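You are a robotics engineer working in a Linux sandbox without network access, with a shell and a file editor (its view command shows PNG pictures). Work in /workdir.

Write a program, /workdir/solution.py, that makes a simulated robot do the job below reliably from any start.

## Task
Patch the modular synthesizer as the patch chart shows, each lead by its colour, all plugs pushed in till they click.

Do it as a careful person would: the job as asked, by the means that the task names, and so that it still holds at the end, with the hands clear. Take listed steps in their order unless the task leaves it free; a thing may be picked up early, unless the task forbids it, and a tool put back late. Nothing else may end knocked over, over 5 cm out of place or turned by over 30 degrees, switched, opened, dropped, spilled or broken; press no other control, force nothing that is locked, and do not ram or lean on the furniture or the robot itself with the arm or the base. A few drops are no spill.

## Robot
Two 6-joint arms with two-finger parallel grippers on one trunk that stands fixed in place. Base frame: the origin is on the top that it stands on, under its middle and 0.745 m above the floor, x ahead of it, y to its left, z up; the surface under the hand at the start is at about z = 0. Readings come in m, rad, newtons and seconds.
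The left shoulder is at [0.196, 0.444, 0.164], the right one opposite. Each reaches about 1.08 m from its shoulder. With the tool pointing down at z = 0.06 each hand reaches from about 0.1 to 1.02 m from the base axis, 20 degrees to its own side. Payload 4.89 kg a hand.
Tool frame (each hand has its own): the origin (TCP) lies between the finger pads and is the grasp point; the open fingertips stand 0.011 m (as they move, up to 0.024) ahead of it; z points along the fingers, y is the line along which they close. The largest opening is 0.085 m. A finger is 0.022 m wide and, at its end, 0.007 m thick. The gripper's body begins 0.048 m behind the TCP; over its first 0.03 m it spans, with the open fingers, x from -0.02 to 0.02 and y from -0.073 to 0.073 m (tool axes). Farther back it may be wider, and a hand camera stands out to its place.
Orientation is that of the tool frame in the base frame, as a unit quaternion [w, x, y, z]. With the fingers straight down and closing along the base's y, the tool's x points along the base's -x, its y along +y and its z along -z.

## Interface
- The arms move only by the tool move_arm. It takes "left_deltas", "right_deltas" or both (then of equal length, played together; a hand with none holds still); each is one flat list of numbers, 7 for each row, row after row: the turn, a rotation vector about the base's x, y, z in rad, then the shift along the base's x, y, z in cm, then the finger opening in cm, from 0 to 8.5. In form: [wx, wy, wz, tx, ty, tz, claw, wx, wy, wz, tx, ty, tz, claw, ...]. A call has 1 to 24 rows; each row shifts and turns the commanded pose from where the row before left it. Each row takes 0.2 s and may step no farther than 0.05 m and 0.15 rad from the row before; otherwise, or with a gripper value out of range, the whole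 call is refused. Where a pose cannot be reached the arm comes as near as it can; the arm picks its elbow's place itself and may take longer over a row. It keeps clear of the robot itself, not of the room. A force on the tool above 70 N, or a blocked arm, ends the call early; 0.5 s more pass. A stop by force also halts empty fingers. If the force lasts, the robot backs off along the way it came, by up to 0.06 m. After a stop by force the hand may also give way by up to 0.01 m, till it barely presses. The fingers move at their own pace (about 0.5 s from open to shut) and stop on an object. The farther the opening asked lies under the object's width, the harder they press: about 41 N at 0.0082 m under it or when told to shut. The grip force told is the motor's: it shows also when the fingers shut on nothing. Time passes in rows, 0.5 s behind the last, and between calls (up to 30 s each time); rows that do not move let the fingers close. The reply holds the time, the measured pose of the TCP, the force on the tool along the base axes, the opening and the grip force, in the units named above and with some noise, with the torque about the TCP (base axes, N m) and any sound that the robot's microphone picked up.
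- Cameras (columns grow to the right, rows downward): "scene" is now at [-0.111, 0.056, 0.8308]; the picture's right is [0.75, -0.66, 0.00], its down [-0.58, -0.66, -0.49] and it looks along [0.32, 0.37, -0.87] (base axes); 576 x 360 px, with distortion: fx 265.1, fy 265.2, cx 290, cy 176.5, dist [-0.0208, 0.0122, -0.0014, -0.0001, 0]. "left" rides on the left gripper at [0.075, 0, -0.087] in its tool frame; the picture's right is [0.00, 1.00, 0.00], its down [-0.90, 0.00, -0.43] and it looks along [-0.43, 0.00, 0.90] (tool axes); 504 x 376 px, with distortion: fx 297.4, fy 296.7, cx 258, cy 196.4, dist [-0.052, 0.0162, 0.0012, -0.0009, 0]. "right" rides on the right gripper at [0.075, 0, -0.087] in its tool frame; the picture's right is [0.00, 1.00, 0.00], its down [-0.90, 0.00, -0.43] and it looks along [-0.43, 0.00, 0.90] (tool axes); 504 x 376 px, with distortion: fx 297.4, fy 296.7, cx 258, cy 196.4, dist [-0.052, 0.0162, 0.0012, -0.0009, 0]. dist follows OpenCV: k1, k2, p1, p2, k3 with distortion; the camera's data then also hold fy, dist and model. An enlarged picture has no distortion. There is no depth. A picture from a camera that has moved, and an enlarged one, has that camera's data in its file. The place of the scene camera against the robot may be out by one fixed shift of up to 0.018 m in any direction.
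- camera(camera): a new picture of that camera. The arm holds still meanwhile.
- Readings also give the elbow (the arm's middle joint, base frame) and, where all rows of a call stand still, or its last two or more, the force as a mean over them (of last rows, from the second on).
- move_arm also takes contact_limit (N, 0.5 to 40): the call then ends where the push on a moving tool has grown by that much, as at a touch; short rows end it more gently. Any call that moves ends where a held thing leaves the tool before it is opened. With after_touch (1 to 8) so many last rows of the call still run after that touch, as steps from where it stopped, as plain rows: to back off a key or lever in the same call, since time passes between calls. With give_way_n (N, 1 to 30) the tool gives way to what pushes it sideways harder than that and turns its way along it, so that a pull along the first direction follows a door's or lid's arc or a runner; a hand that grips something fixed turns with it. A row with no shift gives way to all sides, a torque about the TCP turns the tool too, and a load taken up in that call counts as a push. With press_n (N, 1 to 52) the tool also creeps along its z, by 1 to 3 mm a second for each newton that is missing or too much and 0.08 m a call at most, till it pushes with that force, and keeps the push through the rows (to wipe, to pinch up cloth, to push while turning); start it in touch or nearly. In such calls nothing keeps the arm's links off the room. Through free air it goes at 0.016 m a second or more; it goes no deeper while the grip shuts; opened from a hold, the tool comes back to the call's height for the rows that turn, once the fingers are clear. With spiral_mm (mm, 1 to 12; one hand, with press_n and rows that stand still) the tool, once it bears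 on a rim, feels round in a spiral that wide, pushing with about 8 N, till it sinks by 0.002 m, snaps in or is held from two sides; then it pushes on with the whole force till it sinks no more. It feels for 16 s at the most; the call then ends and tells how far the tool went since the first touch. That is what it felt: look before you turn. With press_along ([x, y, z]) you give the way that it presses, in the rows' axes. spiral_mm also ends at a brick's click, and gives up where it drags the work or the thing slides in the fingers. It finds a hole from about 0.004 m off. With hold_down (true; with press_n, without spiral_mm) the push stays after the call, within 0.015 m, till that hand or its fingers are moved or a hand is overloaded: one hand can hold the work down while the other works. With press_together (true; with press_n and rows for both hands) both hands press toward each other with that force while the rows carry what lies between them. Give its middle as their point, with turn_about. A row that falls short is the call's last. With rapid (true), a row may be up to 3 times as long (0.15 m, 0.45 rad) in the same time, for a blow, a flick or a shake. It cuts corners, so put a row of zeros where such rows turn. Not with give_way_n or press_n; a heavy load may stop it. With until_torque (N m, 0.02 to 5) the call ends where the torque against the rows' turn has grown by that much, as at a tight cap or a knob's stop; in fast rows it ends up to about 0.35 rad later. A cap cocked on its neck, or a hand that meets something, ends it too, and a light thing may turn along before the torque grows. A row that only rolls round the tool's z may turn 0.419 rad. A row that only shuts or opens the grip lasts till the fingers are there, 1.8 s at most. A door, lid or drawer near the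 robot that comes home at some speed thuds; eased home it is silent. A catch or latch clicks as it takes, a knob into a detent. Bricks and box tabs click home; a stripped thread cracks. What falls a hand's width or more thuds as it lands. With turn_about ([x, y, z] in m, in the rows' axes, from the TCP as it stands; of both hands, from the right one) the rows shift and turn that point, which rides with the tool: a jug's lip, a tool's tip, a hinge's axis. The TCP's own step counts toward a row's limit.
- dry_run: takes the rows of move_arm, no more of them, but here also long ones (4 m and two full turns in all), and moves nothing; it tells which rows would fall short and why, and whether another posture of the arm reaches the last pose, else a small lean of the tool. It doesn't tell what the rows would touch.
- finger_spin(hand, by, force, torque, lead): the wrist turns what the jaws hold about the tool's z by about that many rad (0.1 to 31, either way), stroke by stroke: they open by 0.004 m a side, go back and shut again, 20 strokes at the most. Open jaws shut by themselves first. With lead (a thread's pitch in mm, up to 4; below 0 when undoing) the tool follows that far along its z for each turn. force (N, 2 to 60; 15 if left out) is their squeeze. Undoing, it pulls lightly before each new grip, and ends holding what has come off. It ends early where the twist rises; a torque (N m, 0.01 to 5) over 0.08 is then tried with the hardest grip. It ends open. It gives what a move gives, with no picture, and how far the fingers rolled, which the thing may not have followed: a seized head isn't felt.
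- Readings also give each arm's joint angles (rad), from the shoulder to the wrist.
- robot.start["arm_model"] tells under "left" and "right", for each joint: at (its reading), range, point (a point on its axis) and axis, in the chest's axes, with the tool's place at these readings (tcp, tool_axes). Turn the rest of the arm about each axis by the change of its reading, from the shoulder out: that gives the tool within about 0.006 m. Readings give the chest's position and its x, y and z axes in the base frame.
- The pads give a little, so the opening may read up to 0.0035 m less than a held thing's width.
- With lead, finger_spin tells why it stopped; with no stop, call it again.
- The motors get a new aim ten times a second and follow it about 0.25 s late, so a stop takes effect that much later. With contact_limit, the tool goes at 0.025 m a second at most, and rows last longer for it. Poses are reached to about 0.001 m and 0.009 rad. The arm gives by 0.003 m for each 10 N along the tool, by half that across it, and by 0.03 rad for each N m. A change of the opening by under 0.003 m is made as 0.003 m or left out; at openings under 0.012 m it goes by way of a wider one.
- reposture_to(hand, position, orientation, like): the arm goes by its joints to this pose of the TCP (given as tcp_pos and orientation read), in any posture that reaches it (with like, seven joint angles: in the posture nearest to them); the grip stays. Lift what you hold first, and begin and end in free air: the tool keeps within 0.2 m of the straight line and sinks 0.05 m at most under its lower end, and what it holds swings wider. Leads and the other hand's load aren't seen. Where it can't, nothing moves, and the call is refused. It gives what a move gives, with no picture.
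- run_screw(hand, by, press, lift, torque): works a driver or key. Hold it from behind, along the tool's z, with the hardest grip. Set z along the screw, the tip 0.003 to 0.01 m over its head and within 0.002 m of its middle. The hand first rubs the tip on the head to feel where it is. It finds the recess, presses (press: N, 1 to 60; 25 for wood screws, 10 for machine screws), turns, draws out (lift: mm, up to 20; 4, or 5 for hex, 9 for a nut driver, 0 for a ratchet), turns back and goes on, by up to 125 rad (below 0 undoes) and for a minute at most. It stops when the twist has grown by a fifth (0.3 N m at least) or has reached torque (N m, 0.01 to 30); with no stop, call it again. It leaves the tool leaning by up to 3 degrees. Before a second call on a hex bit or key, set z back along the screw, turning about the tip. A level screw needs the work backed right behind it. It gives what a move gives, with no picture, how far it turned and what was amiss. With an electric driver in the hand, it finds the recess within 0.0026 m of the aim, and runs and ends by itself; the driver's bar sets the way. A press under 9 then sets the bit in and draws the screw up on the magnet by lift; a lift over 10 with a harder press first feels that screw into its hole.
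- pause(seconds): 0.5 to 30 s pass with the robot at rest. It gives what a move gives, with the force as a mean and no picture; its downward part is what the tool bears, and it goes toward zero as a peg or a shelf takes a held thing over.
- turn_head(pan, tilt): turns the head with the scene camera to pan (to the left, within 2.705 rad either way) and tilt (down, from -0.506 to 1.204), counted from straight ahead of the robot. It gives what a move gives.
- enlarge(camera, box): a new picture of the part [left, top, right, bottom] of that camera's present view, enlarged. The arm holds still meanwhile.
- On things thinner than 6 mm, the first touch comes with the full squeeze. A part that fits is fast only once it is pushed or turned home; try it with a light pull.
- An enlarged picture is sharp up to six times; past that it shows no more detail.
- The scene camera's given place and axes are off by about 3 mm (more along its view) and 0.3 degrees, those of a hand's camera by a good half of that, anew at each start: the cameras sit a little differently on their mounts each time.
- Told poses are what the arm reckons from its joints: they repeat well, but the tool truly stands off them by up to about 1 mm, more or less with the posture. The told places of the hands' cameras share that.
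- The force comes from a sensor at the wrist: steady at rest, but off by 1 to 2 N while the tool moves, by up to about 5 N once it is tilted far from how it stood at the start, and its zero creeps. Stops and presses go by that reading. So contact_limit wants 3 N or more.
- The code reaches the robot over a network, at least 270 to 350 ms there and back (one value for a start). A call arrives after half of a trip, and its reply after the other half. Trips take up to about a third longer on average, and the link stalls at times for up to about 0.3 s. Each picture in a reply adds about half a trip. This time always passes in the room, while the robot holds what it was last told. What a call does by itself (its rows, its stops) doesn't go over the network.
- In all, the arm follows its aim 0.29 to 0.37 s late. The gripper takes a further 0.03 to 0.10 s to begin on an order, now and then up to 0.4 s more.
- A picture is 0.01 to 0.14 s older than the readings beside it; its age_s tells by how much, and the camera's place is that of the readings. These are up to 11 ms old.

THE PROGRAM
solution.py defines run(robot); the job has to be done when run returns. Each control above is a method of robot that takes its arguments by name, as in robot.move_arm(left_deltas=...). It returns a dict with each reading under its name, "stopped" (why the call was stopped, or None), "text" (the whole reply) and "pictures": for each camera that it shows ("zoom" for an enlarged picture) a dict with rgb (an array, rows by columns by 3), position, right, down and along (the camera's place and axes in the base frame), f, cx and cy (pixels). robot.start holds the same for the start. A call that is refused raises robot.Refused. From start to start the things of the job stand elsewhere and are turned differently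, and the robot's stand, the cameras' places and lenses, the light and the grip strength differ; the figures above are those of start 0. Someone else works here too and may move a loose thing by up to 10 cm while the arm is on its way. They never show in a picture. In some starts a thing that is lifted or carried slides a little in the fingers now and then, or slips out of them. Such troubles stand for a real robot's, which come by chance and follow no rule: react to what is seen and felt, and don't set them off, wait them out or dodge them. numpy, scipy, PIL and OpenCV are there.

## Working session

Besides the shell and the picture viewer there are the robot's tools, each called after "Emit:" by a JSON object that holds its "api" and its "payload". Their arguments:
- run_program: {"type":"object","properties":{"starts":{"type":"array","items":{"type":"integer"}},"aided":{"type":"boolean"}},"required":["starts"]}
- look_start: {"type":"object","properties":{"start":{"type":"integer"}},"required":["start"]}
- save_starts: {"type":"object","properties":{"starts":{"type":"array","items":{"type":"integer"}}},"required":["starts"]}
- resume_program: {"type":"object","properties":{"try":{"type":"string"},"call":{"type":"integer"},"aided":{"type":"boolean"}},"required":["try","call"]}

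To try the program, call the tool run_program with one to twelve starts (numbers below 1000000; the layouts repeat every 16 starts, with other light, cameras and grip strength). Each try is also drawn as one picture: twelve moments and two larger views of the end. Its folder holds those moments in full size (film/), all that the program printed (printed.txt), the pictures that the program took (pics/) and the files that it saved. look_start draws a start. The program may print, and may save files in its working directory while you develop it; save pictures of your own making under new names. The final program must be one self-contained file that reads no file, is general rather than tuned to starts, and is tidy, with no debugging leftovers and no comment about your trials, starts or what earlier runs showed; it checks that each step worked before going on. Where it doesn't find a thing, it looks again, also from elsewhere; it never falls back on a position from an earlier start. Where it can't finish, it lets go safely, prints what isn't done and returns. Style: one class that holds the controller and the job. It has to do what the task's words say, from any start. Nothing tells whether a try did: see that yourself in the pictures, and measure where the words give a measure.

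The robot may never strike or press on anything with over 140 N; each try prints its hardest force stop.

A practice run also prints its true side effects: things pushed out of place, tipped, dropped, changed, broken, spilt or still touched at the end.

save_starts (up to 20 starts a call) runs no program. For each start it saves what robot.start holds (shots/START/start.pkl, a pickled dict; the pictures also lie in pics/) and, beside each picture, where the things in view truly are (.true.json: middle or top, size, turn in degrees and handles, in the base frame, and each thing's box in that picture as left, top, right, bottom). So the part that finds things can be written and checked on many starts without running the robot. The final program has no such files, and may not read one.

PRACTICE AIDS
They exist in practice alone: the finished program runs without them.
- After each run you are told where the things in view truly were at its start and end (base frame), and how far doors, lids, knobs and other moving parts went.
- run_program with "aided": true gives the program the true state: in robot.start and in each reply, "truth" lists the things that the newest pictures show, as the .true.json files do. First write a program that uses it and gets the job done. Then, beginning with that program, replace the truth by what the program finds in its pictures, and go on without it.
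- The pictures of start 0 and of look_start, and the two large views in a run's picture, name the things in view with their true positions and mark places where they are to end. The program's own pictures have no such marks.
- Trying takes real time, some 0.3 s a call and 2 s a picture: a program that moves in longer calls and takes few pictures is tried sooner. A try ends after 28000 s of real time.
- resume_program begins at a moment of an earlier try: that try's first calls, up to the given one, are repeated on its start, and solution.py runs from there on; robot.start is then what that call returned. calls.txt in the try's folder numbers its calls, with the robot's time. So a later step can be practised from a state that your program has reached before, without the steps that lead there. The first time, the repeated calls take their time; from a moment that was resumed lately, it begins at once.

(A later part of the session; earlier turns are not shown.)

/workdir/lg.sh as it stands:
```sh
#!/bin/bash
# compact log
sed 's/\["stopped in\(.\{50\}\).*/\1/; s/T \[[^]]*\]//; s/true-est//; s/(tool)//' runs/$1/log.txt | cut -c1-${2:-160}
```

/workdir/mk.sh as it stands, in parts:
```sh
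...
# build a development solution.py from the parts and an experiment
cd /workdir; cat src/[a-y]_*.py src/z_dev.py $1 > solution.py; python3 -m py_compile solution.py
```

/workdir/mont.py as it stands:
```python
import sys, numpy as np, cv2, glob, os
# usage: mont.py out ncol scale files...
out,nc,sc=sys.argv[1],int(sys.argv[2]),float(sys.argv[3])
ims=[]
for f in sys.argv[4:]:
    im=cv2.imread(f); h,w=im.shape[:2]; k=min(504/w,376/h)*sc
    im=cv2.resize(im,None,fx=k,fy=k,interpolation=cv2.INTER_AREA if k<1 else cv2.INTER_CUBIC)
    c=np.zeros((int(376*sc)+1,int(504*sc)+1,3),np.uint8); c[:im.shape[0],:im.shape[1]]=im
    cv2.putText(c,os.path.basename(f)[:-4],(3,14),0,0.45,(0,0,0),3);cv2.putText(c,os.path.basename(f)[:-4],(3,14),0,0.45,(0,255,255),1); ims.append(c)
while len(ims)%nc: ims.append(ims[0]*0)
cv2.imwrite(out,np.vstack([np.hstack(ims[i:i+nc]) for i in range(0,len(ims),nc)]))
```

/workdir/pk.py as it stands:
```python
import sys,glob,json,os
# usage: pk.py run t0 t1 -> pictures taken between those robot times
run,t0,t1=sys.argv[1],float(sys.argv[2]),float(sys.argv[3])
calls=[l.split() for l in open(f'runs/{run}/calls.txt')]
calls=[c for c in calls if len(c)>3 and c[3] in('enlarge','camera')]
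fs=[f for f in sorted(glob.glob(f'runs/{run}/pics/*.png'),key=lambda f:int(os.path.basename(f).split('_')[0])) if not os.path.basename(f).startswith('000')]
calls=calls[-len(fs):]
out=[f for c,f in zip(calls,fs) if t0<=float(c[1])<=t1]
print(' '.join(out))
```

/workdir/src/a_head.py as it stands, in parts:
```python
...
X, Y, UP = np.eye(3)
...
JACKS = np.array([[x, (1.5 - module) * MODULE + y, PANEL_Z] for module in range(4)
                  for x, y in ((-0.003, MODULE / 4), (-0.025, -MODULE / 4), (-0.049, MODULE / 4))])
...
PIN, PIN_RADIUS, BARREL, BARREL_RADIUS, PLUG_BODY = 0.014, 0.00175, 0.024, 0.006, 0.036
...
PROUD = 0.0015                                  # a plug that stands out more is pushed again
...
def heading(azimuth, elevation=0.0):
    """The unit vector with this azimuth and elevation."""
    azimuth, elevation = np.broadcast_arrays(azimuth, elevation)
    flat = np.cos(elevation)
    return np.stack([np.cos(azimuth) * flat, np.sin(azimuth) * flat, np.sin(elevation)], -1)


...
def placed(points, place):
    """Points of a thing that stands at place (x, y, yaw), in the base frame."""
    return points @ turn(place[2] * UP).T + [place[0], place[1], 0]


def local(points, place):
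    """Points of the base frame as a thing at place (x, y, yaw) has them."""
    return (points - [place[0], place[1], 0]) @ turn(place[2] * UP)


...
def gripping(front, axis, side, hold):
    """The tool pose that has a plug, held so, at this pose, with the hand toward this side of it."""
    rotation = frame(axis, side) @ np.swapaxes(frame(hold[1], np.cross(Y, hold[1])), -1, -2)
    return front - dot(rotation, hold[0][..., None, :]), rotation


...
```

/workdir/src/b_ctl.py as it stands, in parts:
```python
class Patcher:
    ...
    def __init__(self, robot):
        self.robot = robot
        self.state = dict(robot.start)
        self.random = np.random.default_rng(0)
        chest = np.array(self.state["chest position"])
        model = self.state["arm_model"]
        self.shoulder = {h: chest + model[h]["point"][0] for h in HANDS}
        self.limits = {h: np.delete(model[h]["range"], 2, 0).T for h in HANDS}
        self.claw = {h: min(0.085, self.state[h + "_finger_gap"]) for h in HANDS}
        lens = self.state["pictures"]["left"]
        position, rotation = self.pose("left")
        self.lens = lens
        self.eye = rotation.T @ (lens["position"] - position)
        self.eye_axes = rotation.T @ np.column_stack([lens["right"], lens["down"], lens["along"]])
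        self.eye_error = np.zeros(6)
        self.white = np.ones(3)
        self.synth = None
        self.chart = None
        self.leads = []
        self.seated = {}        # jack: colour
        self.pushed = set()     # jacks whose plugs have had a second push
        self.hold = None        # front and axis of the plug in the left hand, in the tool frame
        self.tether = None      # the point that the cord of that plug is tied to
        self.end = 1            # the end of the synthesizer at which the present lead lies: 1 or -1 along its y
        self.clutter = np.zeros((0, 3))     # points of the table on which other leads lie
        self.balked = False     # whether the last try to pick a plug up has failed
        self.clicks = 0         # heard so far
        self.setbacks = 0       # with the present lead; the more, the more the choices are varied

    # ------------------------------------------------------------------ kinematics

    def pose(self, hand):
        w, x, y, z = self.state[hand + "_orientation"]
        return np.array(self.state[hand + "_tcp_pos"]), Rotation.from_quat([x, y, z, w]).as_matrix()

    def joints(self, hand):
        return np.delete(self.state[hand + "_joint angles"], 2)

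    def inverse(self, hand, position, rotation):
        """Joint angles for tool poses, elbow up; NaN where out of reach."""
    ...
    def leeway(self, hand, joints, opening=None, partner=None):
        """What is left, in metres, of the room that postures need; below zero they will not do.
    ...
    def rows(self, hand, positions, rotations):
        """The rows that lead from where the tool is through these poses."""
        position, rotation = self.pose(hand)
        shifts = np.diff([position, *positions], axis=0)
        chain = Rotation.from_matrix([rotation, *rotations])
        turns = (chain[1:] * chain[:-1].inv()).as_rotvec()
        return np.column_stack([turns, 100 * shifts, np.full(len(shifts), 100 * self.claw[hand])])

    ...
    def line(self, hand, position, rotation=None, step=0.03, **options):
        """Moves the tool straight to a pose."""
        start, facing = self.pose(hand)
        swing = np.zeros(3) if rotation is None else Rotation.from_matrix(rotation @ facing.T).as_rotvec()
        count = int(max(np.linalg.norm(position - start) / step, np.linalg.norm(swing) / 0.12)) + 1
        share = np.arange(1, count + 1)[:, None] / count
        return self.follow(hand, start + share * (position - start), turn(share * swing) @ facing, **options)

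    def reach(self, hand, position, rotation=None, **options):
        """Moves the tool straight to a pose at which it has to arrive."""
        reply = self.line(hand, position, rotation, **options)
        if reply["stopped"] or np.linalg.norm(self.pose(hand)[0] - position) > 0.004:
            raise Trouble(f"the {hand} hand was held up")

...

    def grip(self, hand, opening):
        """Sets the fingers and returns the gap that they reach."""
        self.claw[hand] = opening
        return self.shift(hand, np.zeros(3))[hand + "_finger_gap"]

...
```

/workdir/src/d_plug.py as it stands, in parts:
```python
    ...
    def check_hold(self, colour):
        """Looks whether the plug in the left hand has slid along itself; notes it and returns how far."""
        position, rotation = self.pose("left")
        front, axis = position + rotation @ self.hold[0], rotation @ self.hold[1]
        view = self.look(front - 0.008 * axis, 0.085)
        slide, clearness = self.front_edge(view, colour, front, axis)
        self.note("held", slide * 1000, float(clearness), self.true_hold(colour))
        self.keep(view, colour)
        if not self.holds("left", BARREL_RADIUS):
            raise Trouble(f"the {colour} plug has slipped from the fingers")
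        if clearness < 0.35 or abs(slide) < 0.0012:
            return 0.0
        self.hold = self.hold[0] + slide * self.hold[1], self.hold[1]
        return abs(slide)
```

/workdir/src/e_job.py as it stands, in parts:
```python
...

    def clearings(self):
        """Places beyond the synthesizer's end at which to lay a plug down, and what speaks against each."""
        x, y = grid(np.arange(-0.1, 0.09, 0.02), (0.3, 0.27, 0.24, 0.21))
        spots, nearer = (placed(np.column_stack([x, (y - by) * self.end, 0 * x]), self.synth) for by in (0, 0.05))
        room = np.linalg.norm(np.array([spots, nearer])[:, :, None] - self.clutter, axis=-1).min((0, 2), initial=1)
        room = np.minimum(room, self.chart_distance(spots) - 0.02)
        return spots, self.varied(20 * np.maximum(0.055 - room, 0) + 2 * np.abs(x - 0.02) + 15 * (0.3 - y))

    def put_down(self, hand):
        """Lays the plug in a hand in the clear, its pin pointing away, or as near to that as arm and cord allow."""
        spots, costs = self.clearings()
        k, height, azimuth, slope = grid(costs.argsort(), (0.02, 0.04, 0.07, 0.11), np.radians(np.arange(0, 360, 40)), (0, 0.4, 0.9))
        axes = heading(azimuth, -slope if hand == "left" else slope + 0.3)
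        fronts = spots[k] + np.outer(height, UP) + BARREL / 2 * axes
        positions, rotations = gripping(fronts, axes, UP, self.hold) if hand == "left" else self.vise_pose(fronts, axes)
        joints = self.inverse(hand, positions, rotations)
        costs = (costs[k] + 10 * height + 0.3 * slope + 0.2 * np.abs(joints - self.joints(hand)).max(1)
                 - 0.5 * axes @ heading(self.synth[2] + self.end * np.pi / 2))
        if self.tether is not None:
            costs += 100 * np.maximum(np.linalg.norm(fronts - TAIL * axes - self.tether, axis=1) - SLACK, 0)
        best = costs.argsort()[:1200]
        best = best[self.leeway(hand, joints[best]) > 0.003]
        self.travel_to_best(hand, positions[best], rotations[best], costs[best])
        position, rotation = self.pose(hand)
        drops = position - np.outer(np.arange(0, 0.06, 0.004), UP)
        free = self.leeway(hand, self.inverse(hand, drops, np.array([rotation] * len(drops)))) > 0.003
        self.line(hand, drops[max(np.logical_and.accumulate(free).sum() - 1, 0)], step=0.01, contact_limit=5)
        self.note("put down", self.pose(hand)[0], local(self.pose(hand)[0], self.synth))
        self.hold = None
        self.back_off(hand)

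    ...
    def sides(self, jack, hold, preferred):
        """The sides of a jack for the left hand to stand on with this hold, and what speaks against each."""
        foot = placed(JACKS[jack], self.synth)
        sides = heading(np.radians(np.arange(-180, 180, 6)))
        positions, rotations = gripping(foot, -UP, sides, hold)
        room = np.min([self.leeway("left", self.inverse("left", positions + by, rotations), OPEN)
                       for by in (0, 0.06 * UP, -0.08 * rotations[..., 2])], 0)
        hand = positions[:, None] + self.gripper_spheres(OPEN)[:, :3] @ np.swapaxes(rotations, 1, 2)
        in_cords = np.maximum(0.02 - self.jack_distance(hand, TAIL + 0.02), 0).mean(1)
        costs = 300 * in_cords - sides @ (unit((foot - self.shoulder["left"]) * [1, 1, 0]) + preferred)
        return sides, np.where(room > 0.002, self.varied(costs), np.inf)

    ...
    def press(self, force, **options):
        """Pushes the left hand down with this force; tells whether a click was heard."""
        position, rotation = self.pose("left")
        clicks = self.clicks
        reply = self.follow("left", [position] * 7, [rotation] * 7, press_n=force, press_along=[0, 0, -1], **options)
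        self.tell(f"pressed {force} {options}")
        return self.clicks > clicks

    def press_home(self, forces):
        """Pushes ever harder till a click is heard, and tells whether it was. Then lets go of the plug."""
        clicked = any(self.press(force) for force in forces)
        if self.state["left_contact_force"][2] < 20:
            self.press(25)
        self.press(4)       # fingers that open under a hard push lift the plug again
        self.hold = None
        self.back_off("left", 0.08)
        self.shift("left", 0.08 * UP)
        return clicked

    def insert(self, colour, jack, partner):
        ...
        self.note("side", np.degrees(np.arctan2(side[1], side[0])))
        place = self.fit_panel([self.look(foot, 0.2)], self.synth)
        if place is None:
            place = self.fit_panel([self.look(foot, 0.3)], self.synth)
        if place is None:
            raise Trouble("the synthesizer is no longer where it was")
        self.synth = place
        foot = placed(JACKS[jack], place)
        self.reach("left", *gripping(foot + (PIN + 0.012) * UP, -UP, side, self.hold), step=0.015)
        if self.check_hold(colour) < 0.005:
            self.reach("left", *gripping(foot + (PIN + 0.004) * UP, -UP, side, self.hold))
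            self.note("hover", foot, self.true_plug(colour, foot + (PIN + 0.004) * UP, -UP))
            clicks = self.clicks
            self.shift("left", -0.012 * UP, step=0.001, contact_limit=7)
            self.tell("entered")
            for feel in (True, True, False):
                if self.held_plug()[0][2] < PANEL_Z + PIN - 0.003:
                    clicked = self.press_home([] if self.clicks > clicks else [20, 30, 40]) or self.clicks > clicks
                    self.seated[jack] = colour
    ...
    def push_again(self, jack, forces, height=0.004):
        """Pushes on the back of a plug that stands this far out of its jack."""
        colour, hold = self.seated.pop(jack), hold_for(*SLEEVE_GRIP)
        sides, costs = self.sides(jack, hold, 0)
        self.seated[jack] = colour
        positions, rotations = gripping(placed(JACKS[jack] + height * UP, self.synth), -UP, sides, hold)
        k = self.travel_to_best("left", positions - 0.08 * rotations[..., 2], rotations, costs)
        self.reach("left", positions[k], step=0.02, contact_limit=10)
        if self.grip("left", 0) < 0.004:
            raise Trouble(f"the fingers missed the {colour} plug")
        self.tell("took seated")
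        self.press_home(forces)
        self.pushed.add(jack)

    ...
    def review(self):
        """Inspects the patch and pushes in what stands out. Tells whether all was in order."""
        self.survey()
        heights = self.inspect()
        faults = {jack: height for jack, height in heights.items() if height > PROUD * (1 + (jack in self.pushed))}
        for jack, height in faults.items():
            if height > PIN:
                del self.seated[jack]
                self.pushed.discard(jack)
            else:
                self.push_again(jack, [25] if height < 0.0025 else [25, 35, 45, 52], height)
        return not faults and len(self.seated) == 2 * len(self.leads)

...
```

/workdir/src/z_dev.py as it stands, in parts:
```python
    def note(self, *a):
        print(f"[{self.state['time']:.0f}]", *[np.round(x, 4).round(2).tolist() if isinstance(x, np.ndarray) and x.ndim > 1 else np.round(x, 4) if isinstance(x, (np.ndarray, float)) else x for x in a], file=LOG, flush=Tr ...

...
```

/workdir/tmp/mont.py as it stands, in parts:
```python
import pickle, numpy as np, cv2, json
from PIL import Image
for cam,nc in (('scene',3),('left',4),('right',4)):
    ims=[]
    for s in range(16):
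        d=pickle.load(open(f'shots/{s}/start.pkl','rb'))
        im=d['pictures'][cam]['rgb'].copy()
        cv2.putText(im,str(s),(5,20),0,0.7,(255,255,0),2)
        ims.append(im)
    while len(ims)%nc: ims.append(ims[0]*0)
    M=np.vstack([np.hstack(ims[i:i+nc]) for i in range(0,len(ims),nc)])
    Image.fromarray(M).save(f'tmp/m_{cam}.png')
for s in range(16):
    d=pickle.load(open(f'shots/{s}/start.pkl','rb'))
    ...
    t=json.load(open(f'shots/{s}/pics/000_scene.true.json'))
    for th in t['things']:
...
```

View /workdir/tmp/m.png

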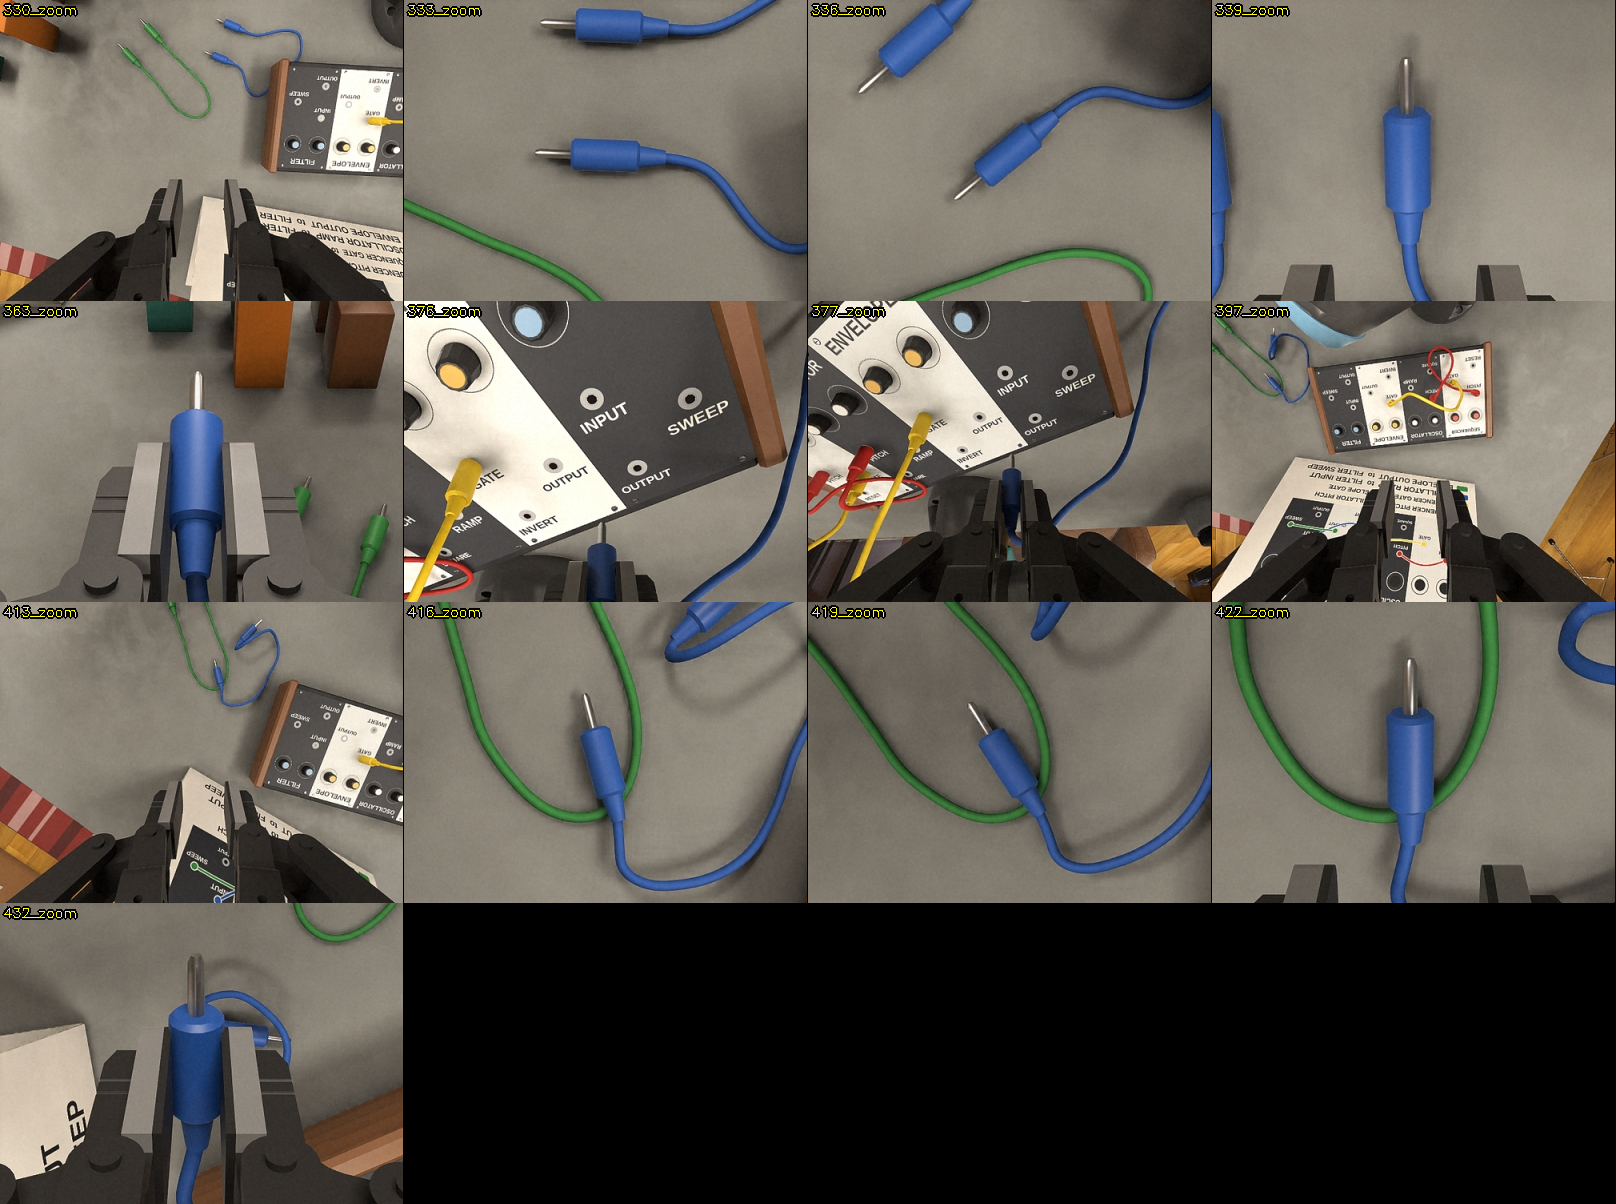

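```bash
cd /workdir && cat > tmp/ed.py <<'E'
def edit(p,a,b):
    p='/workdir/src/'+p; s=open(p).read(); assert s.count(a)==1,(p,a,s.count(a)); open(p,'w').write(s.replace(a,b))
def between(p,a,b,new):
    p='/workdir/src/'+p; s=open(p).read(); i=s.index(a); j=s.index(b,i); open(p,'w').write(s[:i]+new+s[j:])
E
python3 - <<'E'
exec(open('/workdir/tmp/ed.py').read())
edit('b_ctl.py','''    def grip(self, hand, opening):''','''    def advance(self, hand, by, **options):
        """Shifts the tool by this much, or by as much of it as there is room for."""
        position, rotation = self.pose(hand)
        positions = position + np.outer(np.linspace(0, 1, 16), by)
        room = self.leeway(hand, self.inverse(hand, positions, np.array([rotation] * len(positions))))
        free = np.logical_and.accumulate(room >= min(room[0], 0.003))
        return self.line(hand, positions[free.sum() - 1], **options)

    def grip(self, hand, opening):''')
between('e_job.py','''        position, rotation = self.pose(hand)
        drops =''','''        self.note("put down"''','''        self.advance(hand, -0.06 * UP, step=0.01, contact_limit=5)
''')
edit('e_job.py','''        self.balked = False

''','''        self.balked = False
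        if self.tether is None:     # draws the cord out from under the synthesizer, should it lie there
            way = np.clip(0.4 - self.end * local(front, self.synth)[1], 0, 0.1)
            self.advance("left", way * self.outward(), step=0.01)

''')
edit('e_job.py','''    def clearings(self):''','''    def outward(self):
        return heading(self.synth[2] + self.end * np.pi / 2)

    def clearings(self):''')
edit('e_job.py','''        costs = (costs[k] + 10 * height + 0.3 * slope + 0.2 * np.abs(joints - self.joints(hand)).max(1)
                 - 0.5 * axes @ heading(self.synth[2] + self.end * np.pi / 2))
''','''        costs = costs[k] + 10 * height + 0.3 * slope - 0.5 * axes @ self.outward() + 0.2 * np.abs(joints - self.joints(hand)).max(1)
''')
edit('e_job.py','''        self.press(4)       # fingers that open under a hard push lift the plug again
''','''        for _ in range(3):      # fingers that open under a hard push lift the plug again
            if self.state["left_contact_force"][2] > 6:
                self.press(4)
''')
edit('d_plug.py','clearness < 0.35 or','clearness < 0.65 or')
edit('e_job.py','''        foot = placed(JACKS[jack], self.synth)
        positions, rotations = gripping(foot + 0.06''','''        if np.isinf(costs).all():
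            return False
        foot = placed(JACKS[jack], self.synth)
        positions, rotations = gripping(foot + 0.06''')
edit('e_job.py','''        self.reach("left", *gripping(foot + (PIN + 0.012) * UP, -UP, side, self.hold), step=0.015)
        if self.check_hold(colour) < 0.005:
''','''        slide = self.check_hold(colour)
        self.reach("left", *gripping(foot + (PIN + 0.012) * UP, -UP, side, self.hold), step=0.015)
        if slide + self.check_hold(colour) < 0.005:
''')
edit('b_ctl.py','''        self.pushed = set()     # jacks whose plugs have had a second push
''','''        self.pushes = np.zeros(len(JACKS))      # how often each jack's plug has been pushed again
''')
edit('e_job.py','self.pushed.add(jack)','self.pushes[jack] += 1')
edit('e_job.py','''                self.pushed.discard(jack)
''','''                self.pushes[jack] = 0
''')
edit('e_job.py','height > PROUD * (1 + (jack in self.pushed))','height > PROUD + 0.0005 * self.pushes[jack]')
edit('z_dev.py','CAP = 3','CAP = 5')
edit('z_dev.py','> 1500','> 1800')
E
./mk.sh exp5.py; sed -n '/def take_from_right/,/def sides/p' src/e_job.py
```

```text
    def take_from_right(self, colour):
        """Swings the left hand round the plug that the right one holds, and takes it with the grip for plugging in."""
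        front, axis = self.held_plug()
        place = self.hold[0][0] / self.hold[1][0]
        grip = np.arctan2(*self.hold[1][::2]), place, FINGERTIP - (self.hold[0] - place * self.hold[1])[2]
        self.hold = None
        for _ in range(3):
            self.grip("left", OPEN)
            views = []
            for goal in (HALFWAY_GRIP, PLUG_GRIP):
                grips = np.linspace(grip, goal, int(abs(goal[0] - grip[0]) / 0.1) + 2)[1:]
                if self.follow("left", *gripping(front, axis, UP, hold_for(*grips.T)))["stopped"]:
                    raise Trouble("the left hand met something")
                views.append(self.look(front - 0.014 * axis, 0.08))
                grip = goal
            turns = frame(axis, UP).T * [[0.1], [0.004], [0.001]]
            score, seen, pointing = self.fit_plug(views, colour, front, axis, 0.002 * np.eye(3), turns)
            self.note("in vise", score, (seen - front) @ frame(axis, UP) * 1000, np.degrees(np.cross(axis, pointing) @ frame(axis, UP)), self.true_plug(colour, seen, pointing))
            if not self.holds("right", PIN_RADIUS):
                break
            if score > 0.6:
                front, axis = seen - SHADOW * UP, pointing
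            self.line("left", *gripping(front, axis, UP, hold_for(*PLUG_GRIP)))
            self.grip("left", 0)
            self.tell("regripped")
            if self.holds("left", BARREL_RADIUS):
                position, rotation = self.pose("left")
                self.hold = (front - position) @ rotation * [1, 0, 1], unit(axis @ rotation * [1, 0, 1])
                self.back_off("right")
                self.check_hold(colour)
                self.rest("right")
                return
        raise Trouble(f"the left hand did not get the {colour} plug back")

    # ------------------------------------------------------------------ plugging in

    def sides(self, jack, hold, preferred):
```

Emit:
{"api": "run_program", "payload": {"starts": [33,35,36,37,42,44,45,46], "aided": true}}

```text
start 33: the program ran to its end; ended at 889 s after 516 calls; force stops 0; side effects: none; picture: runs/026_start33/film.png
truly, at the start (base frame, m): red synthesizer lead middle [0.137, 0.67, 0.003]; red jack plug middle [0.193, 0.749, 0.006], turned -19.0 degrees; yellow synthesizer lead middle [0.366, 0.644, 0.003]; yellow jack plug middle [0.315, 0.719, 0.006], turned -150.0 degrees; yellow jack plug middle [0.36, 0.745, 0.006], turned -154.0 degrees; blue jack plug middle [0.246, 0.179, 0.006], turned 5.0 degrees; blue jack plug middle [0.298, 0.182, 0.006], turned -176.0 degrees; green synthesizer lead middle [0.395, 0.196, 0.003]; green jack plug middle [0.367, 0.103, 0.006], turned -4.0 degrees; green jack plug middle [0.419, 0.102, 0.006], turned 180.0 degrees; patch chart middle [0.503, 0.457, 0.133], turned -86.0 degrees; modular synthesizer middle [0.288, 0.407, 0.034], turned -91.0 degrees; longest diffuser block middle [0.315, -0.125, 0.048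], turned -90.0 degrees; medium diffuser block middle [0.39, -0.2, 0.026], turned -90.0 degrees; long diffuser block middle [0.24, -0.125, 0.037], turned -90.0 degrees; medium diffuser block middle [0.315, -0.2, 0.026], turned -90.0 degrees
truly, at the end (base frame, m): red jack plug middle [0.286, 0.465, 0.066], turned -151.0 degrees; red jack plug middle [0.287, 0.54, 0.066], turned -161.0 degrees; yellow synthesizer lead middle [0.236, 0.434, 0.111]; yellow jack plug middle [0.284, 0.389, 0.066], turned -162.0 degrees; yellow jack plug middle [0.264, 0.503, 0.066], turned -133.0 degrees; blue synthesizer lead middle [0.31, 0.389, 0.116]; blue jack plug middle [0.263, 0.427, 0.066], turned 87.0 degrees; blue jack plug middle [0.283, 0.313, 0.066], turned -18.0 degrees; green synthesizer lead middle [0.291, 0.331, 0.096]; green jack plug middle [0.262, 0.351, 0.066], turned -1.0 degrees; green jack plug middle [0.261, 0.275, 0.066], turned -46.0 degrees; patch chart middle [0.503, 0.457, 0.133], turned -86.0 degrees; long diffuser block middle [0.39, -0.275, 0.037], turned -90.0 degrees; longest diffuser block middle [0.315, -0.125, 0.048], turned -90.0 degrees; medium diffuser block middle [0.39, -0.2, 0.026], turned -90.0 degrees; medium diffuser block middle [0.315, -0.2, 0.026], turned -90.0 degrees
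The synthesizer is patched.

start 35: the program ran to its end; ended at 872 s after 530 calls; force stops 0; side effects: none; picture: runs/026_start35/film.png
truly, at the start (base frame, m): red synthesizer lead middle [0.152, 0.574, 0.003]; red jack plug middle [0.102, 0.656, 0.006], turned -163.0 degrees; red jack plug middle [0.152, 0.671, 0.006], turned 16.0 degrees; yellow synthesizer lead middle [0.341, 0.607, 0.002]; yellow jack plug middle [0.331, 0.69, 0.006], turned 166.0 degrees; yellow jack plug middle [0.381, 0.678, 0.006], turned -14.0 degrees; blue synthesizer lead middle [0.077, 0.212, 0.003]; blue jack plug middle [0.098, 0.117, 0.006], turned -151.0 degrees; blue jack plug middle [0.144, 0.142, 0.006], turned -152.0 degrees; green synthesizer lead middle [0.31, 0.212, 0.003]; green jack plug middle [0.323, 0.116, 0.006], turned 21.0 degrees; green jack plug middle [0.371, 0.137, 0.006], turned -155.0 degrees; longest diffuser block middle [0.315, -0.125, 0.048], turned -90.0 degrees; medium diffuser block middle [0.39, -0.2, 0.026], turned -90.0 degrees; long diffuser block middle [0.24, -0.125, 0.037], turned -90.0 degrees; medium diffuser block middle [0.315, -0.2, 0.026], turned -90.0 degrees
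truly, at the end (base frame, m): red synthesizer lead middle [0.238, 0.499, 0.075]; yellow synthesizer lead middle [0.228, 0.445, 0.081]; yellow jack plug middle [0.247, 0.514, 0.066], turned -131.0 degrees; yellow jack plug middle [0.286, 0.404, 0.066], turned 139.0 degrees; blue synthesizer lead middle [0.253, 0.392, 0.088]; blue jack plug middle [0.298, 0.329, 0.066], turned -18.0 degrees; blue jack plug middle [0.259, 0.439, 0.066], turned 139.0 degrees; green synthesizer lead middle [0.311, 0.337, 0.088]; green jack plug middle [0.27, 0.364, 0.066], turned 18.0 degrees; green jack plug middle [0.282, 0.288, 0.066], turned -33.0 degrees; patch chart middle [0.526, 0.509, 0.133], turned -86.0 degrees; long diffuser block middle [0.39, -0.275, 0.037], turned -90.0 degrees; longest diffuser block middle [0.315, -0.125, 0.048], turned -90.0 degrees; medium diffuser block middle [0.39, -0.2, 0.026], turned -90.0 degrees; medium diffuser block middle [0.315, -0.2, 0.026], turned -90.0 degrees; modular synthesizer middle [0.287, 0.424, 0.034], turned -81.0 degrees
The synthesizer is patched.

start 36: the program ran to its end; ended at 951 s after 538 calls; force stops 0; side effects: none; picture: runs/026_start36/film.png
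truly, at the start (base frame, m): red synthesizer lead middle [0.22, 0.56, 0.003]; red jack plug middle [0.238, 0.655, 0.006], turned 155.0 degrees; red jack plug middle [0.285, 0.633, 0.006], turned -25.0 degrees; yellow synthesizer lead middle [0.36, 0.607, 0.003]; yellow jack plug middle [0.341, 0.702, 0.006], turned 176.0 degrees; yellow jack plug middle [0.393, 0.698, 0.006], turned 176.0 degrees; green synthesizer lead middle [0.398, 0.101, 0.003]; green jack plug middle [0.407, 0.005, 0.006], turned 20.0 degrees; green jack plug middle [0.456, 0.023, 0.006], turned -158.0 degrees; patch chart middle [0.54, 0.483, 0.133], turned -92.0 degrees; longest diffuser block middle [0.315, -0.175, 0.048], turned -90.0 degrees; modular synthesizer middle [0.298, 0.373, 0.034], turned -94.0 degrees; medium diffuser block middle [0.39, -0.25, 0.026], turned -90.0 degrees; long diffuser block middle [0.39, -0.325, 0.037], turned -90.0 degrees
truly, at the end (base frame, m): red synthesizer lead middle [0.259, 0.459, 0.092]; red jack plug middle [0.303, 0.506, 0.066], turned 179.0 degrees; yellow synthesizer lead middle [0.255, 0.431, 0.078]; yellow jack plug middle [0.279, 0.469, 0.066], turned 141.0 degrees; yellow jack plug middle [0.293, 0.354, 0.066], turned 100.0 degrees; blue synthesizer lead middle [0.275, 0.352, 0.08]; blue jack plug middle [0.274, 0.393, 0.07], turned 5.0 degrees; blue jack plug middle [0.288, 0.278, 0.066], turned -21.0 degrees; green synthesizer lead middle [0.293, 0.295, 0.093]; green jack plug middle [0.264, 0.242, 0.066], turned -43.0 degrees; green jack plug middle [0.269, 0.318, 0.066], turned 98.0 degrees; patch chart middle [0.54, 0.483, 0.133], turned -92.0 degrees; longest diffuser block middle [0.315, -0.175, 0.048], turned -90.0 degrees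; medium diffuser block middle [0.39, -0.25, 0.026], turned -90.0 degrees; long diffuser block middle [0.39, -0.325, 0.037], turned -90.0 degrees; medium diffuser block middle [0.315, -0.25, 0.026], turned -90.0 degrees
The synthesizer is patched.

start 37: the program ran to its end; ended at 867 s after 520 calls; force stops 0; side effects: none; picture: runs/026_start37/film.png
truly, at the start (base frame, m): red synthesizer lead middle [0.193, 0.69, 0.003]; red jack plug middle [0.166, 0.783, 0.006], turned -178.0 degrees; red jack plug middle [0.218, 0.784, 0.006], turned 1.0 degrees; yellow synthesizer lead middle [0.354, 0.594, 0.002]; yellow jack plug middle [0.396, 0.662, 0.006], turned 180.0 degrees; blue synthesizer lead middle [0.079, 0.118, 0.003]; green synthesizer lead middle [0.419, 0.14, 0.003]; green jack plug middle [0.423, 0.043, 0.006], turned 17.0 degrees; green jack plug middle [0.472, 0.058, 0.006], turned -162.0 degrees; patch chart middle [0.565, 0.422, 0.133], turned -89.0 degrees; longest diffuser block middle [0.315, -0.125, 0.048], turned -90.0 degrees; modular synthesizer middle [0.301, 0.419, 0.034], turned -85.0 degrees; long diffuser block middle [0.24, -0.125, 0.037], turned -90.0 degrees; medium diffuser block middle [0.39, -0.2, 0.026], turned -90.0 degrees; medium diffuser block middle [0.315, -0.2, 0.026], turned -90.0 degrees; long diffuser block middle [0.24, -0.2, 0.037], turned -90.0 degrees
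truly, at the end (base frame, m): red synthesizer lead middle [0.254, 0.497, 0.084]; red jack plug middle [0.292, 0.476, 0.066], turned -144.0 degrees; red jack plug middle [0.286, 0.552, 0.066], turned -158.0 degrees; yellow synthesizer lead middle [0.278, 0.48, 0.102]; yellow jack plug middle [0.298, 0.401, 0.066], turned 172.0 degrees; yellow jack plug middle [0.267, 0.512, 0.066], turned -138.0 degrees; blue synthesizer lead middle [0.304, 0.398, 0.09]; blue jack plug middle [0.273, 0.436, 0.066], turned 48.0 degrees; blue jack plug middle [0.305, 0.324, 0.066], turned -8.0 degrees; green synthesizer lead middle [0.318, 0.331, 0.092]; green jack plug middle [0.28, 0.361, 0.066], turned 4.0 degrees; green jack plug middle [0.286, 0.285, 0.066], turned -38.0 degrees; patch chart middle [0.565, 0.422, 0.133], turned -89.0 degrees; long diffuser block middle [0.39, -0.275, 0.037], turned -90.0 degrees; longest diffuser block middle [0.315, -0.125, 0.048], turned -90.0 degrees; medium diffuser block middle [0.39, -0.2, 0.026], turned -90.0 degrees
The synthesizer is patched.

start 42: the program ran to its end; ended at 923 s after 535 calls; force stops 0; side effects: none; picture: runs/026_start42/film.png
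truly, at the start (base frame, m): red synthesizer lead middle [0.133, 0.723, 0.003]; red jack plug middle [0.067, 0.794, 0.006], turned -151.0 degrees; red jack plug middle [0.113, 0.818, 0.006], turned 28.0 degrees; yellow synthesizer lead middle [0.282, 0.667, 0.002]; yellow jack plug middle [0.257, 0.75, 0.006], turned 167.0 degrees; yellow jack plug middle [0.307, 0.738, 0.006], turned -13.0 degrees; blue synthesizer lead middle [0.063, 0.184, 0.003]; blue jack plug middle [0.067, 0.087, 0.006], turned -161.0 degrees; blue jack plug middle [0.117, 0.103, 0.006], turned -162.0 degrees; green synthesizer lead middle [0.287, 0.293, 0.002]; green jack plug middle [0.276, 0.201, 0.006], turned 12.0 degrees; green jack plug middle [0.326, 0.212, 0.006], turned -168.0 degrees; patch chart middle [0.481, 0.549, 0.133], turned -86.0 degrees; longest diffuser block middle [0.265, -0.075, 0.048], turned -90.0 degrees; modular synthesizer middle [0.266, 0.486, 0.034], turned -90.0 degrees; medium diffuser block middle [0.34, -0.15, 0.026], turned -90.0 degrees
truly, at the end (base frame, m): red synthesizer lead middle [0.23, 0.571, 0.082]; yellow synthesizer lead middle [0.244, 0.552, 0.099]; yellow jack plug middle [0.24, 0.581, 0.066], turned -149.0 degrees; yellow jack plug middle [0.262, 0.467, 0.066], turned 11.0 degrees; blue synthesizer lead middle [0.22, 0.441, 0.091]; blue jack plug middle [0.262, 0.391, 0.066], turned -1.0 degrees; blue jack plug middle [0.24, 0.505, 0.066], turned -179.0 degrees; green synthesizer lead middle [0.224, 0.413, 0.149]; green jack plug middle [0.24, 0.353, 0.066], turned -36.0 degrees; green jack plug middle [0.24, 0.429, 0.067], turned 39.0 degrees; patch chart middle [0.481, 0.549, 0.133], turned -86.0 degrees; long diffuser block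 middle [0.34, -0.225, 0.037], turned -90.0 degrees; leaflet middle [0.539, -0.38, 0.133], turned -90.0 degrees; medium diffuser block middle [0.34, -0.15, 0.026], turned -90.0 degrees; longest diffuser block middle [0.265, -0.075, 0.048], turned -90.0 degrees
The synthesizer is patched.

start 44: the program ran to its end; ended at 873 s after 517 calls; force stops 0; side effects: none; picture: runs/026_start44/film.png
truly, at the start (base frame, m): red synthesizer lead middle [0.135, 0.597, 0.003]; red jack plug middle [0.09, 0.682, 0.006], turned 11.0 degrees; red jack plug middle [0.14, 0.695, 0.006], turned -164.0 degrees; yellow synthesizer lead middle [0.344, 0.621, 0.003]; yellow jack plug middle [0.294, 0.704, 0.006], turned -164.0 degrees; yellow jack plug middle [0.344, 0.718, 0.006], turned -163.0 degrees; blue synthesizer lead middle [0.226, 0.233, 0.002]; blue jack plug middle [0.2, 0.154, 0.006], turned -180.0 degrees; blue jack plug middle [0.251, 0.153, 0.006], turned 179.0 degrees; green synthesizer lead middle [0.316, 0.109, 0.003]; green jack plug middle [0.251, 0.037, 0.006], turned -27.0 degrees; green jack plug middle [0.297, 0.014, 0.006], turned 154.0 degrees; longest diffuser block middle [0.315, -0.125, 0.048], turned -90.0 degrees; long diffuser block middle [0.24, -0.125, 0.037], turned -90.0 degrees; medium diffuser block middle [0.39, -0.2, 0.026], turned -90.0 degrees; medium diffuser block middle [0.315, -0.2, 0.026], turned -90.0 degrees
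truly, at the end (base frame, m): red synthesizer lead middle [0.207, 0.489, 0.078]; red jack plug middle [0.247, 0.474, 0.066], turned -141.0 degrees; yellow synthesizer lead middle [0.2, 0.462, 0.086]; yellow jack plug middle [0.214, 0.504, 0.066], turned 156.0 degrees; yellow jack plug middle [0.268, 0.401, 0.066], turned 116.0 degrees; blue synthesizer lead middle [0.262, 0.39, 0.08]; blue jack plug middle [0.236, 0.431, 0.066], turned 144.0 degrees; blue jack plug middle [0.29, 0.329, 0.066], turned -7.0 degrees; green synthesizer lead middle [0.288, 0.337, 0.102]; green jack plug middle [0.28, 0.286, 0.066], turned -27.0 degrees; green jack plug middle [0.259, 0.359, 0.066], turned 40.0 degrees; patch chart middle [0.547, 0.432, 0.133], turned -81.0 degrees; long diffuser block middle [0.39, -0.275, 0.037], turned -90.0 degrees; longest diffuser block middle [0.315, -0.125, 0.048], turned -90.0 degrees; medium diffuser block middle [0.39, -0.2, 0.026], turned -90.0 degrees; medium diffuser block middle [0.315, -0.2, 0.026], turned -90.0 degrees
The synthesizer is patched.

start 45: the program ran to its end; ended at 921 s after 531 calls; force stops 0; side effects: none; picture: runs/026_start45/film.png
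truly, at the start (base frame, m): red synthesizer lead middle [0.17, 0.645, 0.003]; red jack plug middle [0.172, 0.741, 0.006], turned 164.0 degrees; red jack plug middle [0.222, 0.727, 0.006], turned -17.0 degrees; yellow synthesizer lead middle [0.394, 0.591, 0.003]; yellow jack plug middle [0.37, 0.685, 0.006], turned 179.0 degrees; yellow jack plug middle [0.422, 0.684, 0.006], turned 180.0 degrees; blue synthesizer lead middle [0.13, 0.166, 0.003]; green synthesizer lead middle [0.344, 0.112, 0.003]; green jack plug middle [0.271, 0.048, 0.006], turned -35.0 degrees; green jack plug middle [0.314, 0.02, 0.006], turned 147.0 degrees; longest diffuser block middle [0.315, -0.125, 0.048], turned -90.0 degrees; patch chart middle [0.554, 0.404, 0.133], turned -80.0 degrees; long diffuser block middle [0.24, -0.125, 0.037], turned -90.0 degrees; medium diffuser block middle [0.39, -0.2, 0.026], turned -90.0 degrees; medium diffuser block middle [0.315, -0.2, 0.026], turned -90.0 degrees; long diffuser block middle [0.24, -0.2, 0.037], turned -90.0 degrees
truly, at the end (base frame, m): red synthesizer lead middle [0.228, 0.506, 0.077]; yellow synthesizer lead middle [0.233, 0.457, 0.082]; yellow jack plug middle [0.269, 0.404, 0.066], turned -11.0 degrees; blue synthesizer lead middle [0.224, 0.378, 0.095]; blue jack plug middle [0.242, 0.439, 0.066], turned 6.0 degrees; blue jack plug middle [0.279, 0.329, 0.066], turned -9.0 degrees; green synthesizer lead middle [0.291, 0.334, 0.087]; green jack plug middle [0.252, 0.363, 0.066], turned -1.0 degrees; green jack plug middle [0.262, 0.288, 0.066], turned -53.0 degrees; patch chart middle [0.554, 0.404, 0.133], turned -80.0 degrees; long diffuser block middle [0.39, -0.275, 0.037], turned -90.0 degrees; longest diffuser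 block middle [0.315, -0.125, 0.048], turned -90.0 degrees; medium diffuser block middle [0.39, -0.2, 0.026], turned -90.0 degrees; medium diffuser block middle [0.315, -0.2, 0.026], turned -90.0 degrees; medium diffuser block middle [0.315, -0.275, 0.026], turned -90.0 degrees; modular synthesizer middle [0.27, 0.423, 0.034], turned -83.0 degrees
The synthesizer is patched.

start 46: the program ran to its end; ended at 863 s after 506 calls; force stops 0; side effects: none; picture: runs/026_start46/film.png
truly, at the start (base frame, m): red synthesizer lead middle [0.254, 0.618, 0.003]; red jack plug middle [0.239, 0.68, 0.006], turned 27.0 degrees; red jack plug middle [0.286, 0.703, 0.006], turned 26.0 degrees; yellow synthesizer lead middle [0.362, 0.629, 0.002]; yellow jack plug middle [0.342, 0.706, 0.006], turned -163.0 degrees; yellow jack plug middle [0.392, 0.721, 0.006], turned -163.0 degrees; blue synthesizer lead middle [0.152, 0.183, 0.003]; blue jack plug middle [0.146, 0.086, 0.006], turned -167.0 degrees; blue jack plug middle [0.196, 0.097, 0.006], turned -168.0 degrees; green synthesizer lead middle [0.369, 0.171, 0.003]; green jack plug middle [0.4, 0.079, 0.006], turned 33.0 degrees; green jack plug middle [0.443, 0.109, 0.006], turned -145.0 degrees; longest diffuser block middle [0.315, -0.125, 0.048], turned -90.0 degrees; medium diffuser block middle [0.39, -0.2, 0.026], turned -90.0 degrees; long diffuser block middle [0.24, -0.125, 0.037], turned -90.0 degrees; medium diffuser block middle [0.315, -0.2, 0.026], turned -90.0 degrees
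truly, at the end (base frame, m): red synthesizer lead middle [0.271, 0.528, 0.107]; red jack plug middle [0.308, 0.569, 0.066], turned -166.0 degrees; red jack plug middle [0.31, 0.493, 0.066], turned 149.0 degrees; yellow synthesizer lead middle [0.255, 0.472, 0.105]; yellow jack plug middle [0.311, 0.417, 0.066], turned -166.0 degrees; yellow jack plug middle [0.287, 0.53, 0.066], turned -136.0 degrees; blue synthesizer lead middle [0.331, 0.407, 0.087]; blue jack plug middle [0.289, 0.454, 0.066], turned 6.0 degrees; blue jack plug middle [0.313, 0.341, 0.066], turned -5.0 degrees; green synthesizer lead middle [0.328, 0.353, 0.098]; green jack plug middle [0.29, 0.378, 0.066], turned 0.0 degrees; green jack plug middle [0.292, 0.302, 0.066], turned -39.0 degrees; patch chart middle [0.549, 0.438, 0.133], turned -99.0 degrees; long diffuser block middle [0.39, -0.275, 0.037], turned -90.0 degrees; longest diffuser block middle [0.315, -0.125, 0.048], turned -90.0 degrees; medium diffuser block middle [0.39, -0.2, 0.026], turned -90.0 degrees
The synthesizer is patched.
```

```bash
cd /workdir; python3 tmp/stats.py 026 | tail -12; ./lg.sh 026_start36 170 | awk '/===== blue 4/{f=1} /===== green 10/{f=0} f' | grep -v -E "spotted|legend|call|vise \["; grep "inspected 4" runs/026_start36/log.txt | cut -c1-150; grep -c -E "took seated" runs/026_start*/log.txt | tr '\n' ' '; grep -h -E "aside|TROUBLE|refused" runs/026_start*/log.txt | cut -c1-100
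```

```text
 [ 0.2  -0.22 -1.    1.    1.  ]
 [-0.06  0.41  0.    1.    1.  ]
 [-0.86 -0.08  0.    1.    1.  ]
 [ 0.92 -0.35 -1.    1.    1.  ]
 [-0.98  0.7  -2.    0.    1.  ]
 [-0.76  0.19 -1.    1.    1.  ]
 [-0.34 -0.73  0.    1.    1.  ]
 [ 1.08  0.04  0.    5.    1.  ]
 [-0.57 -0.95  0.    2.    1.  ]
 [ 0.51 -0.37  0.    2.    1.  ]
 [ 0.46 -0.78  0.    1.    1.  ]
 [-0.23  0.79 -1.    1.    1.  ]]
[542] ===== blue 4
[550] panel [297.3855 373.4747 -63.4969] 12 13 0.229
[561] measured 1.0 [0.2547 0.1266 0.006 ] [ 0.5353 -0.8074 -0.248 ] ('', [0.2, -0.5, 0.3], 'tilt', 76, 76)
[568] pick 0.013 [82.  0.] 0.006 True 1.0 [0.5573 0.0163 0.0105]
[575] gripped [0.2496 0.1361 0.0278] F [0.0, 0.0, 0.1]  gap 0.0115 36.7 []
[587] held 0.1 0.6475 ('', [0.3, -0.3, 0.9], 'tilt', 99, 98)
[599] in vise 0.7902 [ 0.5876 -0.9835 -0.1568] [0.0783 0.0723 0.    ] ('', [-1.0, -0.6, -0.6], 'tilt', 99, 98)
[602] regripped [0.3097 0.3237 0.2414] F [0.1, -0.4, -0.1]  gap 0.0115 37.0 []
[606] held 1.0 0.6699 ('', [0.2, 0.4, 0.7], 'tilt', 99, 98)
[620] side 48.0
[620] panel [297.3993 373.3101 -61.6925] 9 9 0.0781
[620] held 0.7 0.7462 ('', [0.3, -0.3, 1.0], 'tilt', 1, 0)
[622] held 1.0 0.8169 ('', [0.4, -0.0, 0.7], 'tilt', 1, 0)
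[624] hover [0.2736 0.3939 0.055 ] ('', [0.4, 0.1, -1.0], 'tilt', 1, 0)
[627] entered [0.2786 0.3983 0.1002] F [-1.0, -1.0, 1.5]  gap 0.0119 37.3  row 10 (left hand): the force on the tool changed
[640] pressed 12 {'spiral_mm': 4} [0.2762 0.3974 0.0954] F [0.9, 0.2, 0.6]  gap 0.0115 36.9 ['the left tool went since the first touch: [-0.0026, -0.0012, -0.0046]', 'sto
[643] pressed 20 {} [0.2767 0.3978 0.0944] F [-3.7, -3.0, 20.7]  gap 0.0115 37.1 []
[645] pressed 30 {} [0.2768 0.3981 0.093 ] F [-2.6, -3.4, 29.9]  gap 0.0115 37.1 []
[648] pressed 40 {} [0.278  0.399  0.0908] F [-1.7, -3.6, 38.6]  gap 0.0115 36.6 []
[650] pressed 4 {} [0.2773 0.3987 0.0909] F [4.7, 2.1, 1.5]  gap 0.0115 36.4 []
[672] took seated [0.2796 0.3889 0.1109] F [-0.3, -0.7, -0.3]  gap 0.0066 35.7 []
[674] pressed 25 {} [0.2807 0.3888 0.1105] F [-4.0, -1.9, 25.2]  gap 0.0066 36.2 []
[677] pressed 35 {} [0.2811 0.3888 0.1104] F [-5.4, -2.0, 34.3]  gap 0.0066 36.2 []
[679] pressed 45 {} [0.2815 0.3881 0.1083] F [-5.2, -0.8, 43.1]  gap 0.0073 36.8 []
[682] pressed 52 {} [0.2816 0.3878 0.1078] F [-6.4, -3.3, 53.1]  gap 0.0073 37.0 []
[684] pressed 4 {} [0.2801 0.3882 0.108 ] F [2.3, -1.7, 2.1]  gap 0.0073 36.5 []
[908] inspected 4 [[-4.0, 0.38], [-5.3, 0.54]] ('true-est', [0.3, -0.8, 4.0], 'tilt', 0, 0)
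[911] inspected 4 [[-4.3, 0.38], [-5.5, 0.54], [-12.1, 0.37]] ('true-est', [0.2, -0.7, 4.0], 'tilt', 0, 0)
[916] inspected 4 [[-3.8, 0.38], [-5.8, 0.52], [-12.2, 0.38], [-4.0, 0.52]] ('true-est', [0.2, -0.9, 4.0], 'tilt', 0, 0)
[921] inspected 4 [[-4.0, 0.38], [-5.5, 0.53], [-12.1, 0.38], [-4.3, 0.53], [-5.3, 0.67]] ('true-est', [0.3, -0.8, 4.0], 'tilt', 0, 0)
runs/026_start33/log.txt:0 runs/026_start35/log.txt:0 runs/026_start36/log.txt:1 runs/026_start37/log.txt:0 runs/026_start42/log.txt:0 runs/026_start44/log.txt:0 runs/026_start45/log.txt:0 runs/026_start46/log.txt:0 [550] aside [0.0973 0.1574 0.144  0.1374]
[255] aside [0.     0.     0.     0.0139]
[580] aside [0.2253 0.125  0.1457 0.1308]
```

```bash
cd /workdir && python3 mont.py tmp/m.png 3 1.1 $(python3 pk.py 026_start36 617 626 | tr ' ' '\n' | grep zoom) $(python3 pk.py 026_start36 688 698 | tr ' ' '\n' | grep zoom | head -1) $(python3 pk.py 026_start36 903 922 | tr ' ' '\n' | grep zoom | tail -5)
```

```text
(no output)
```

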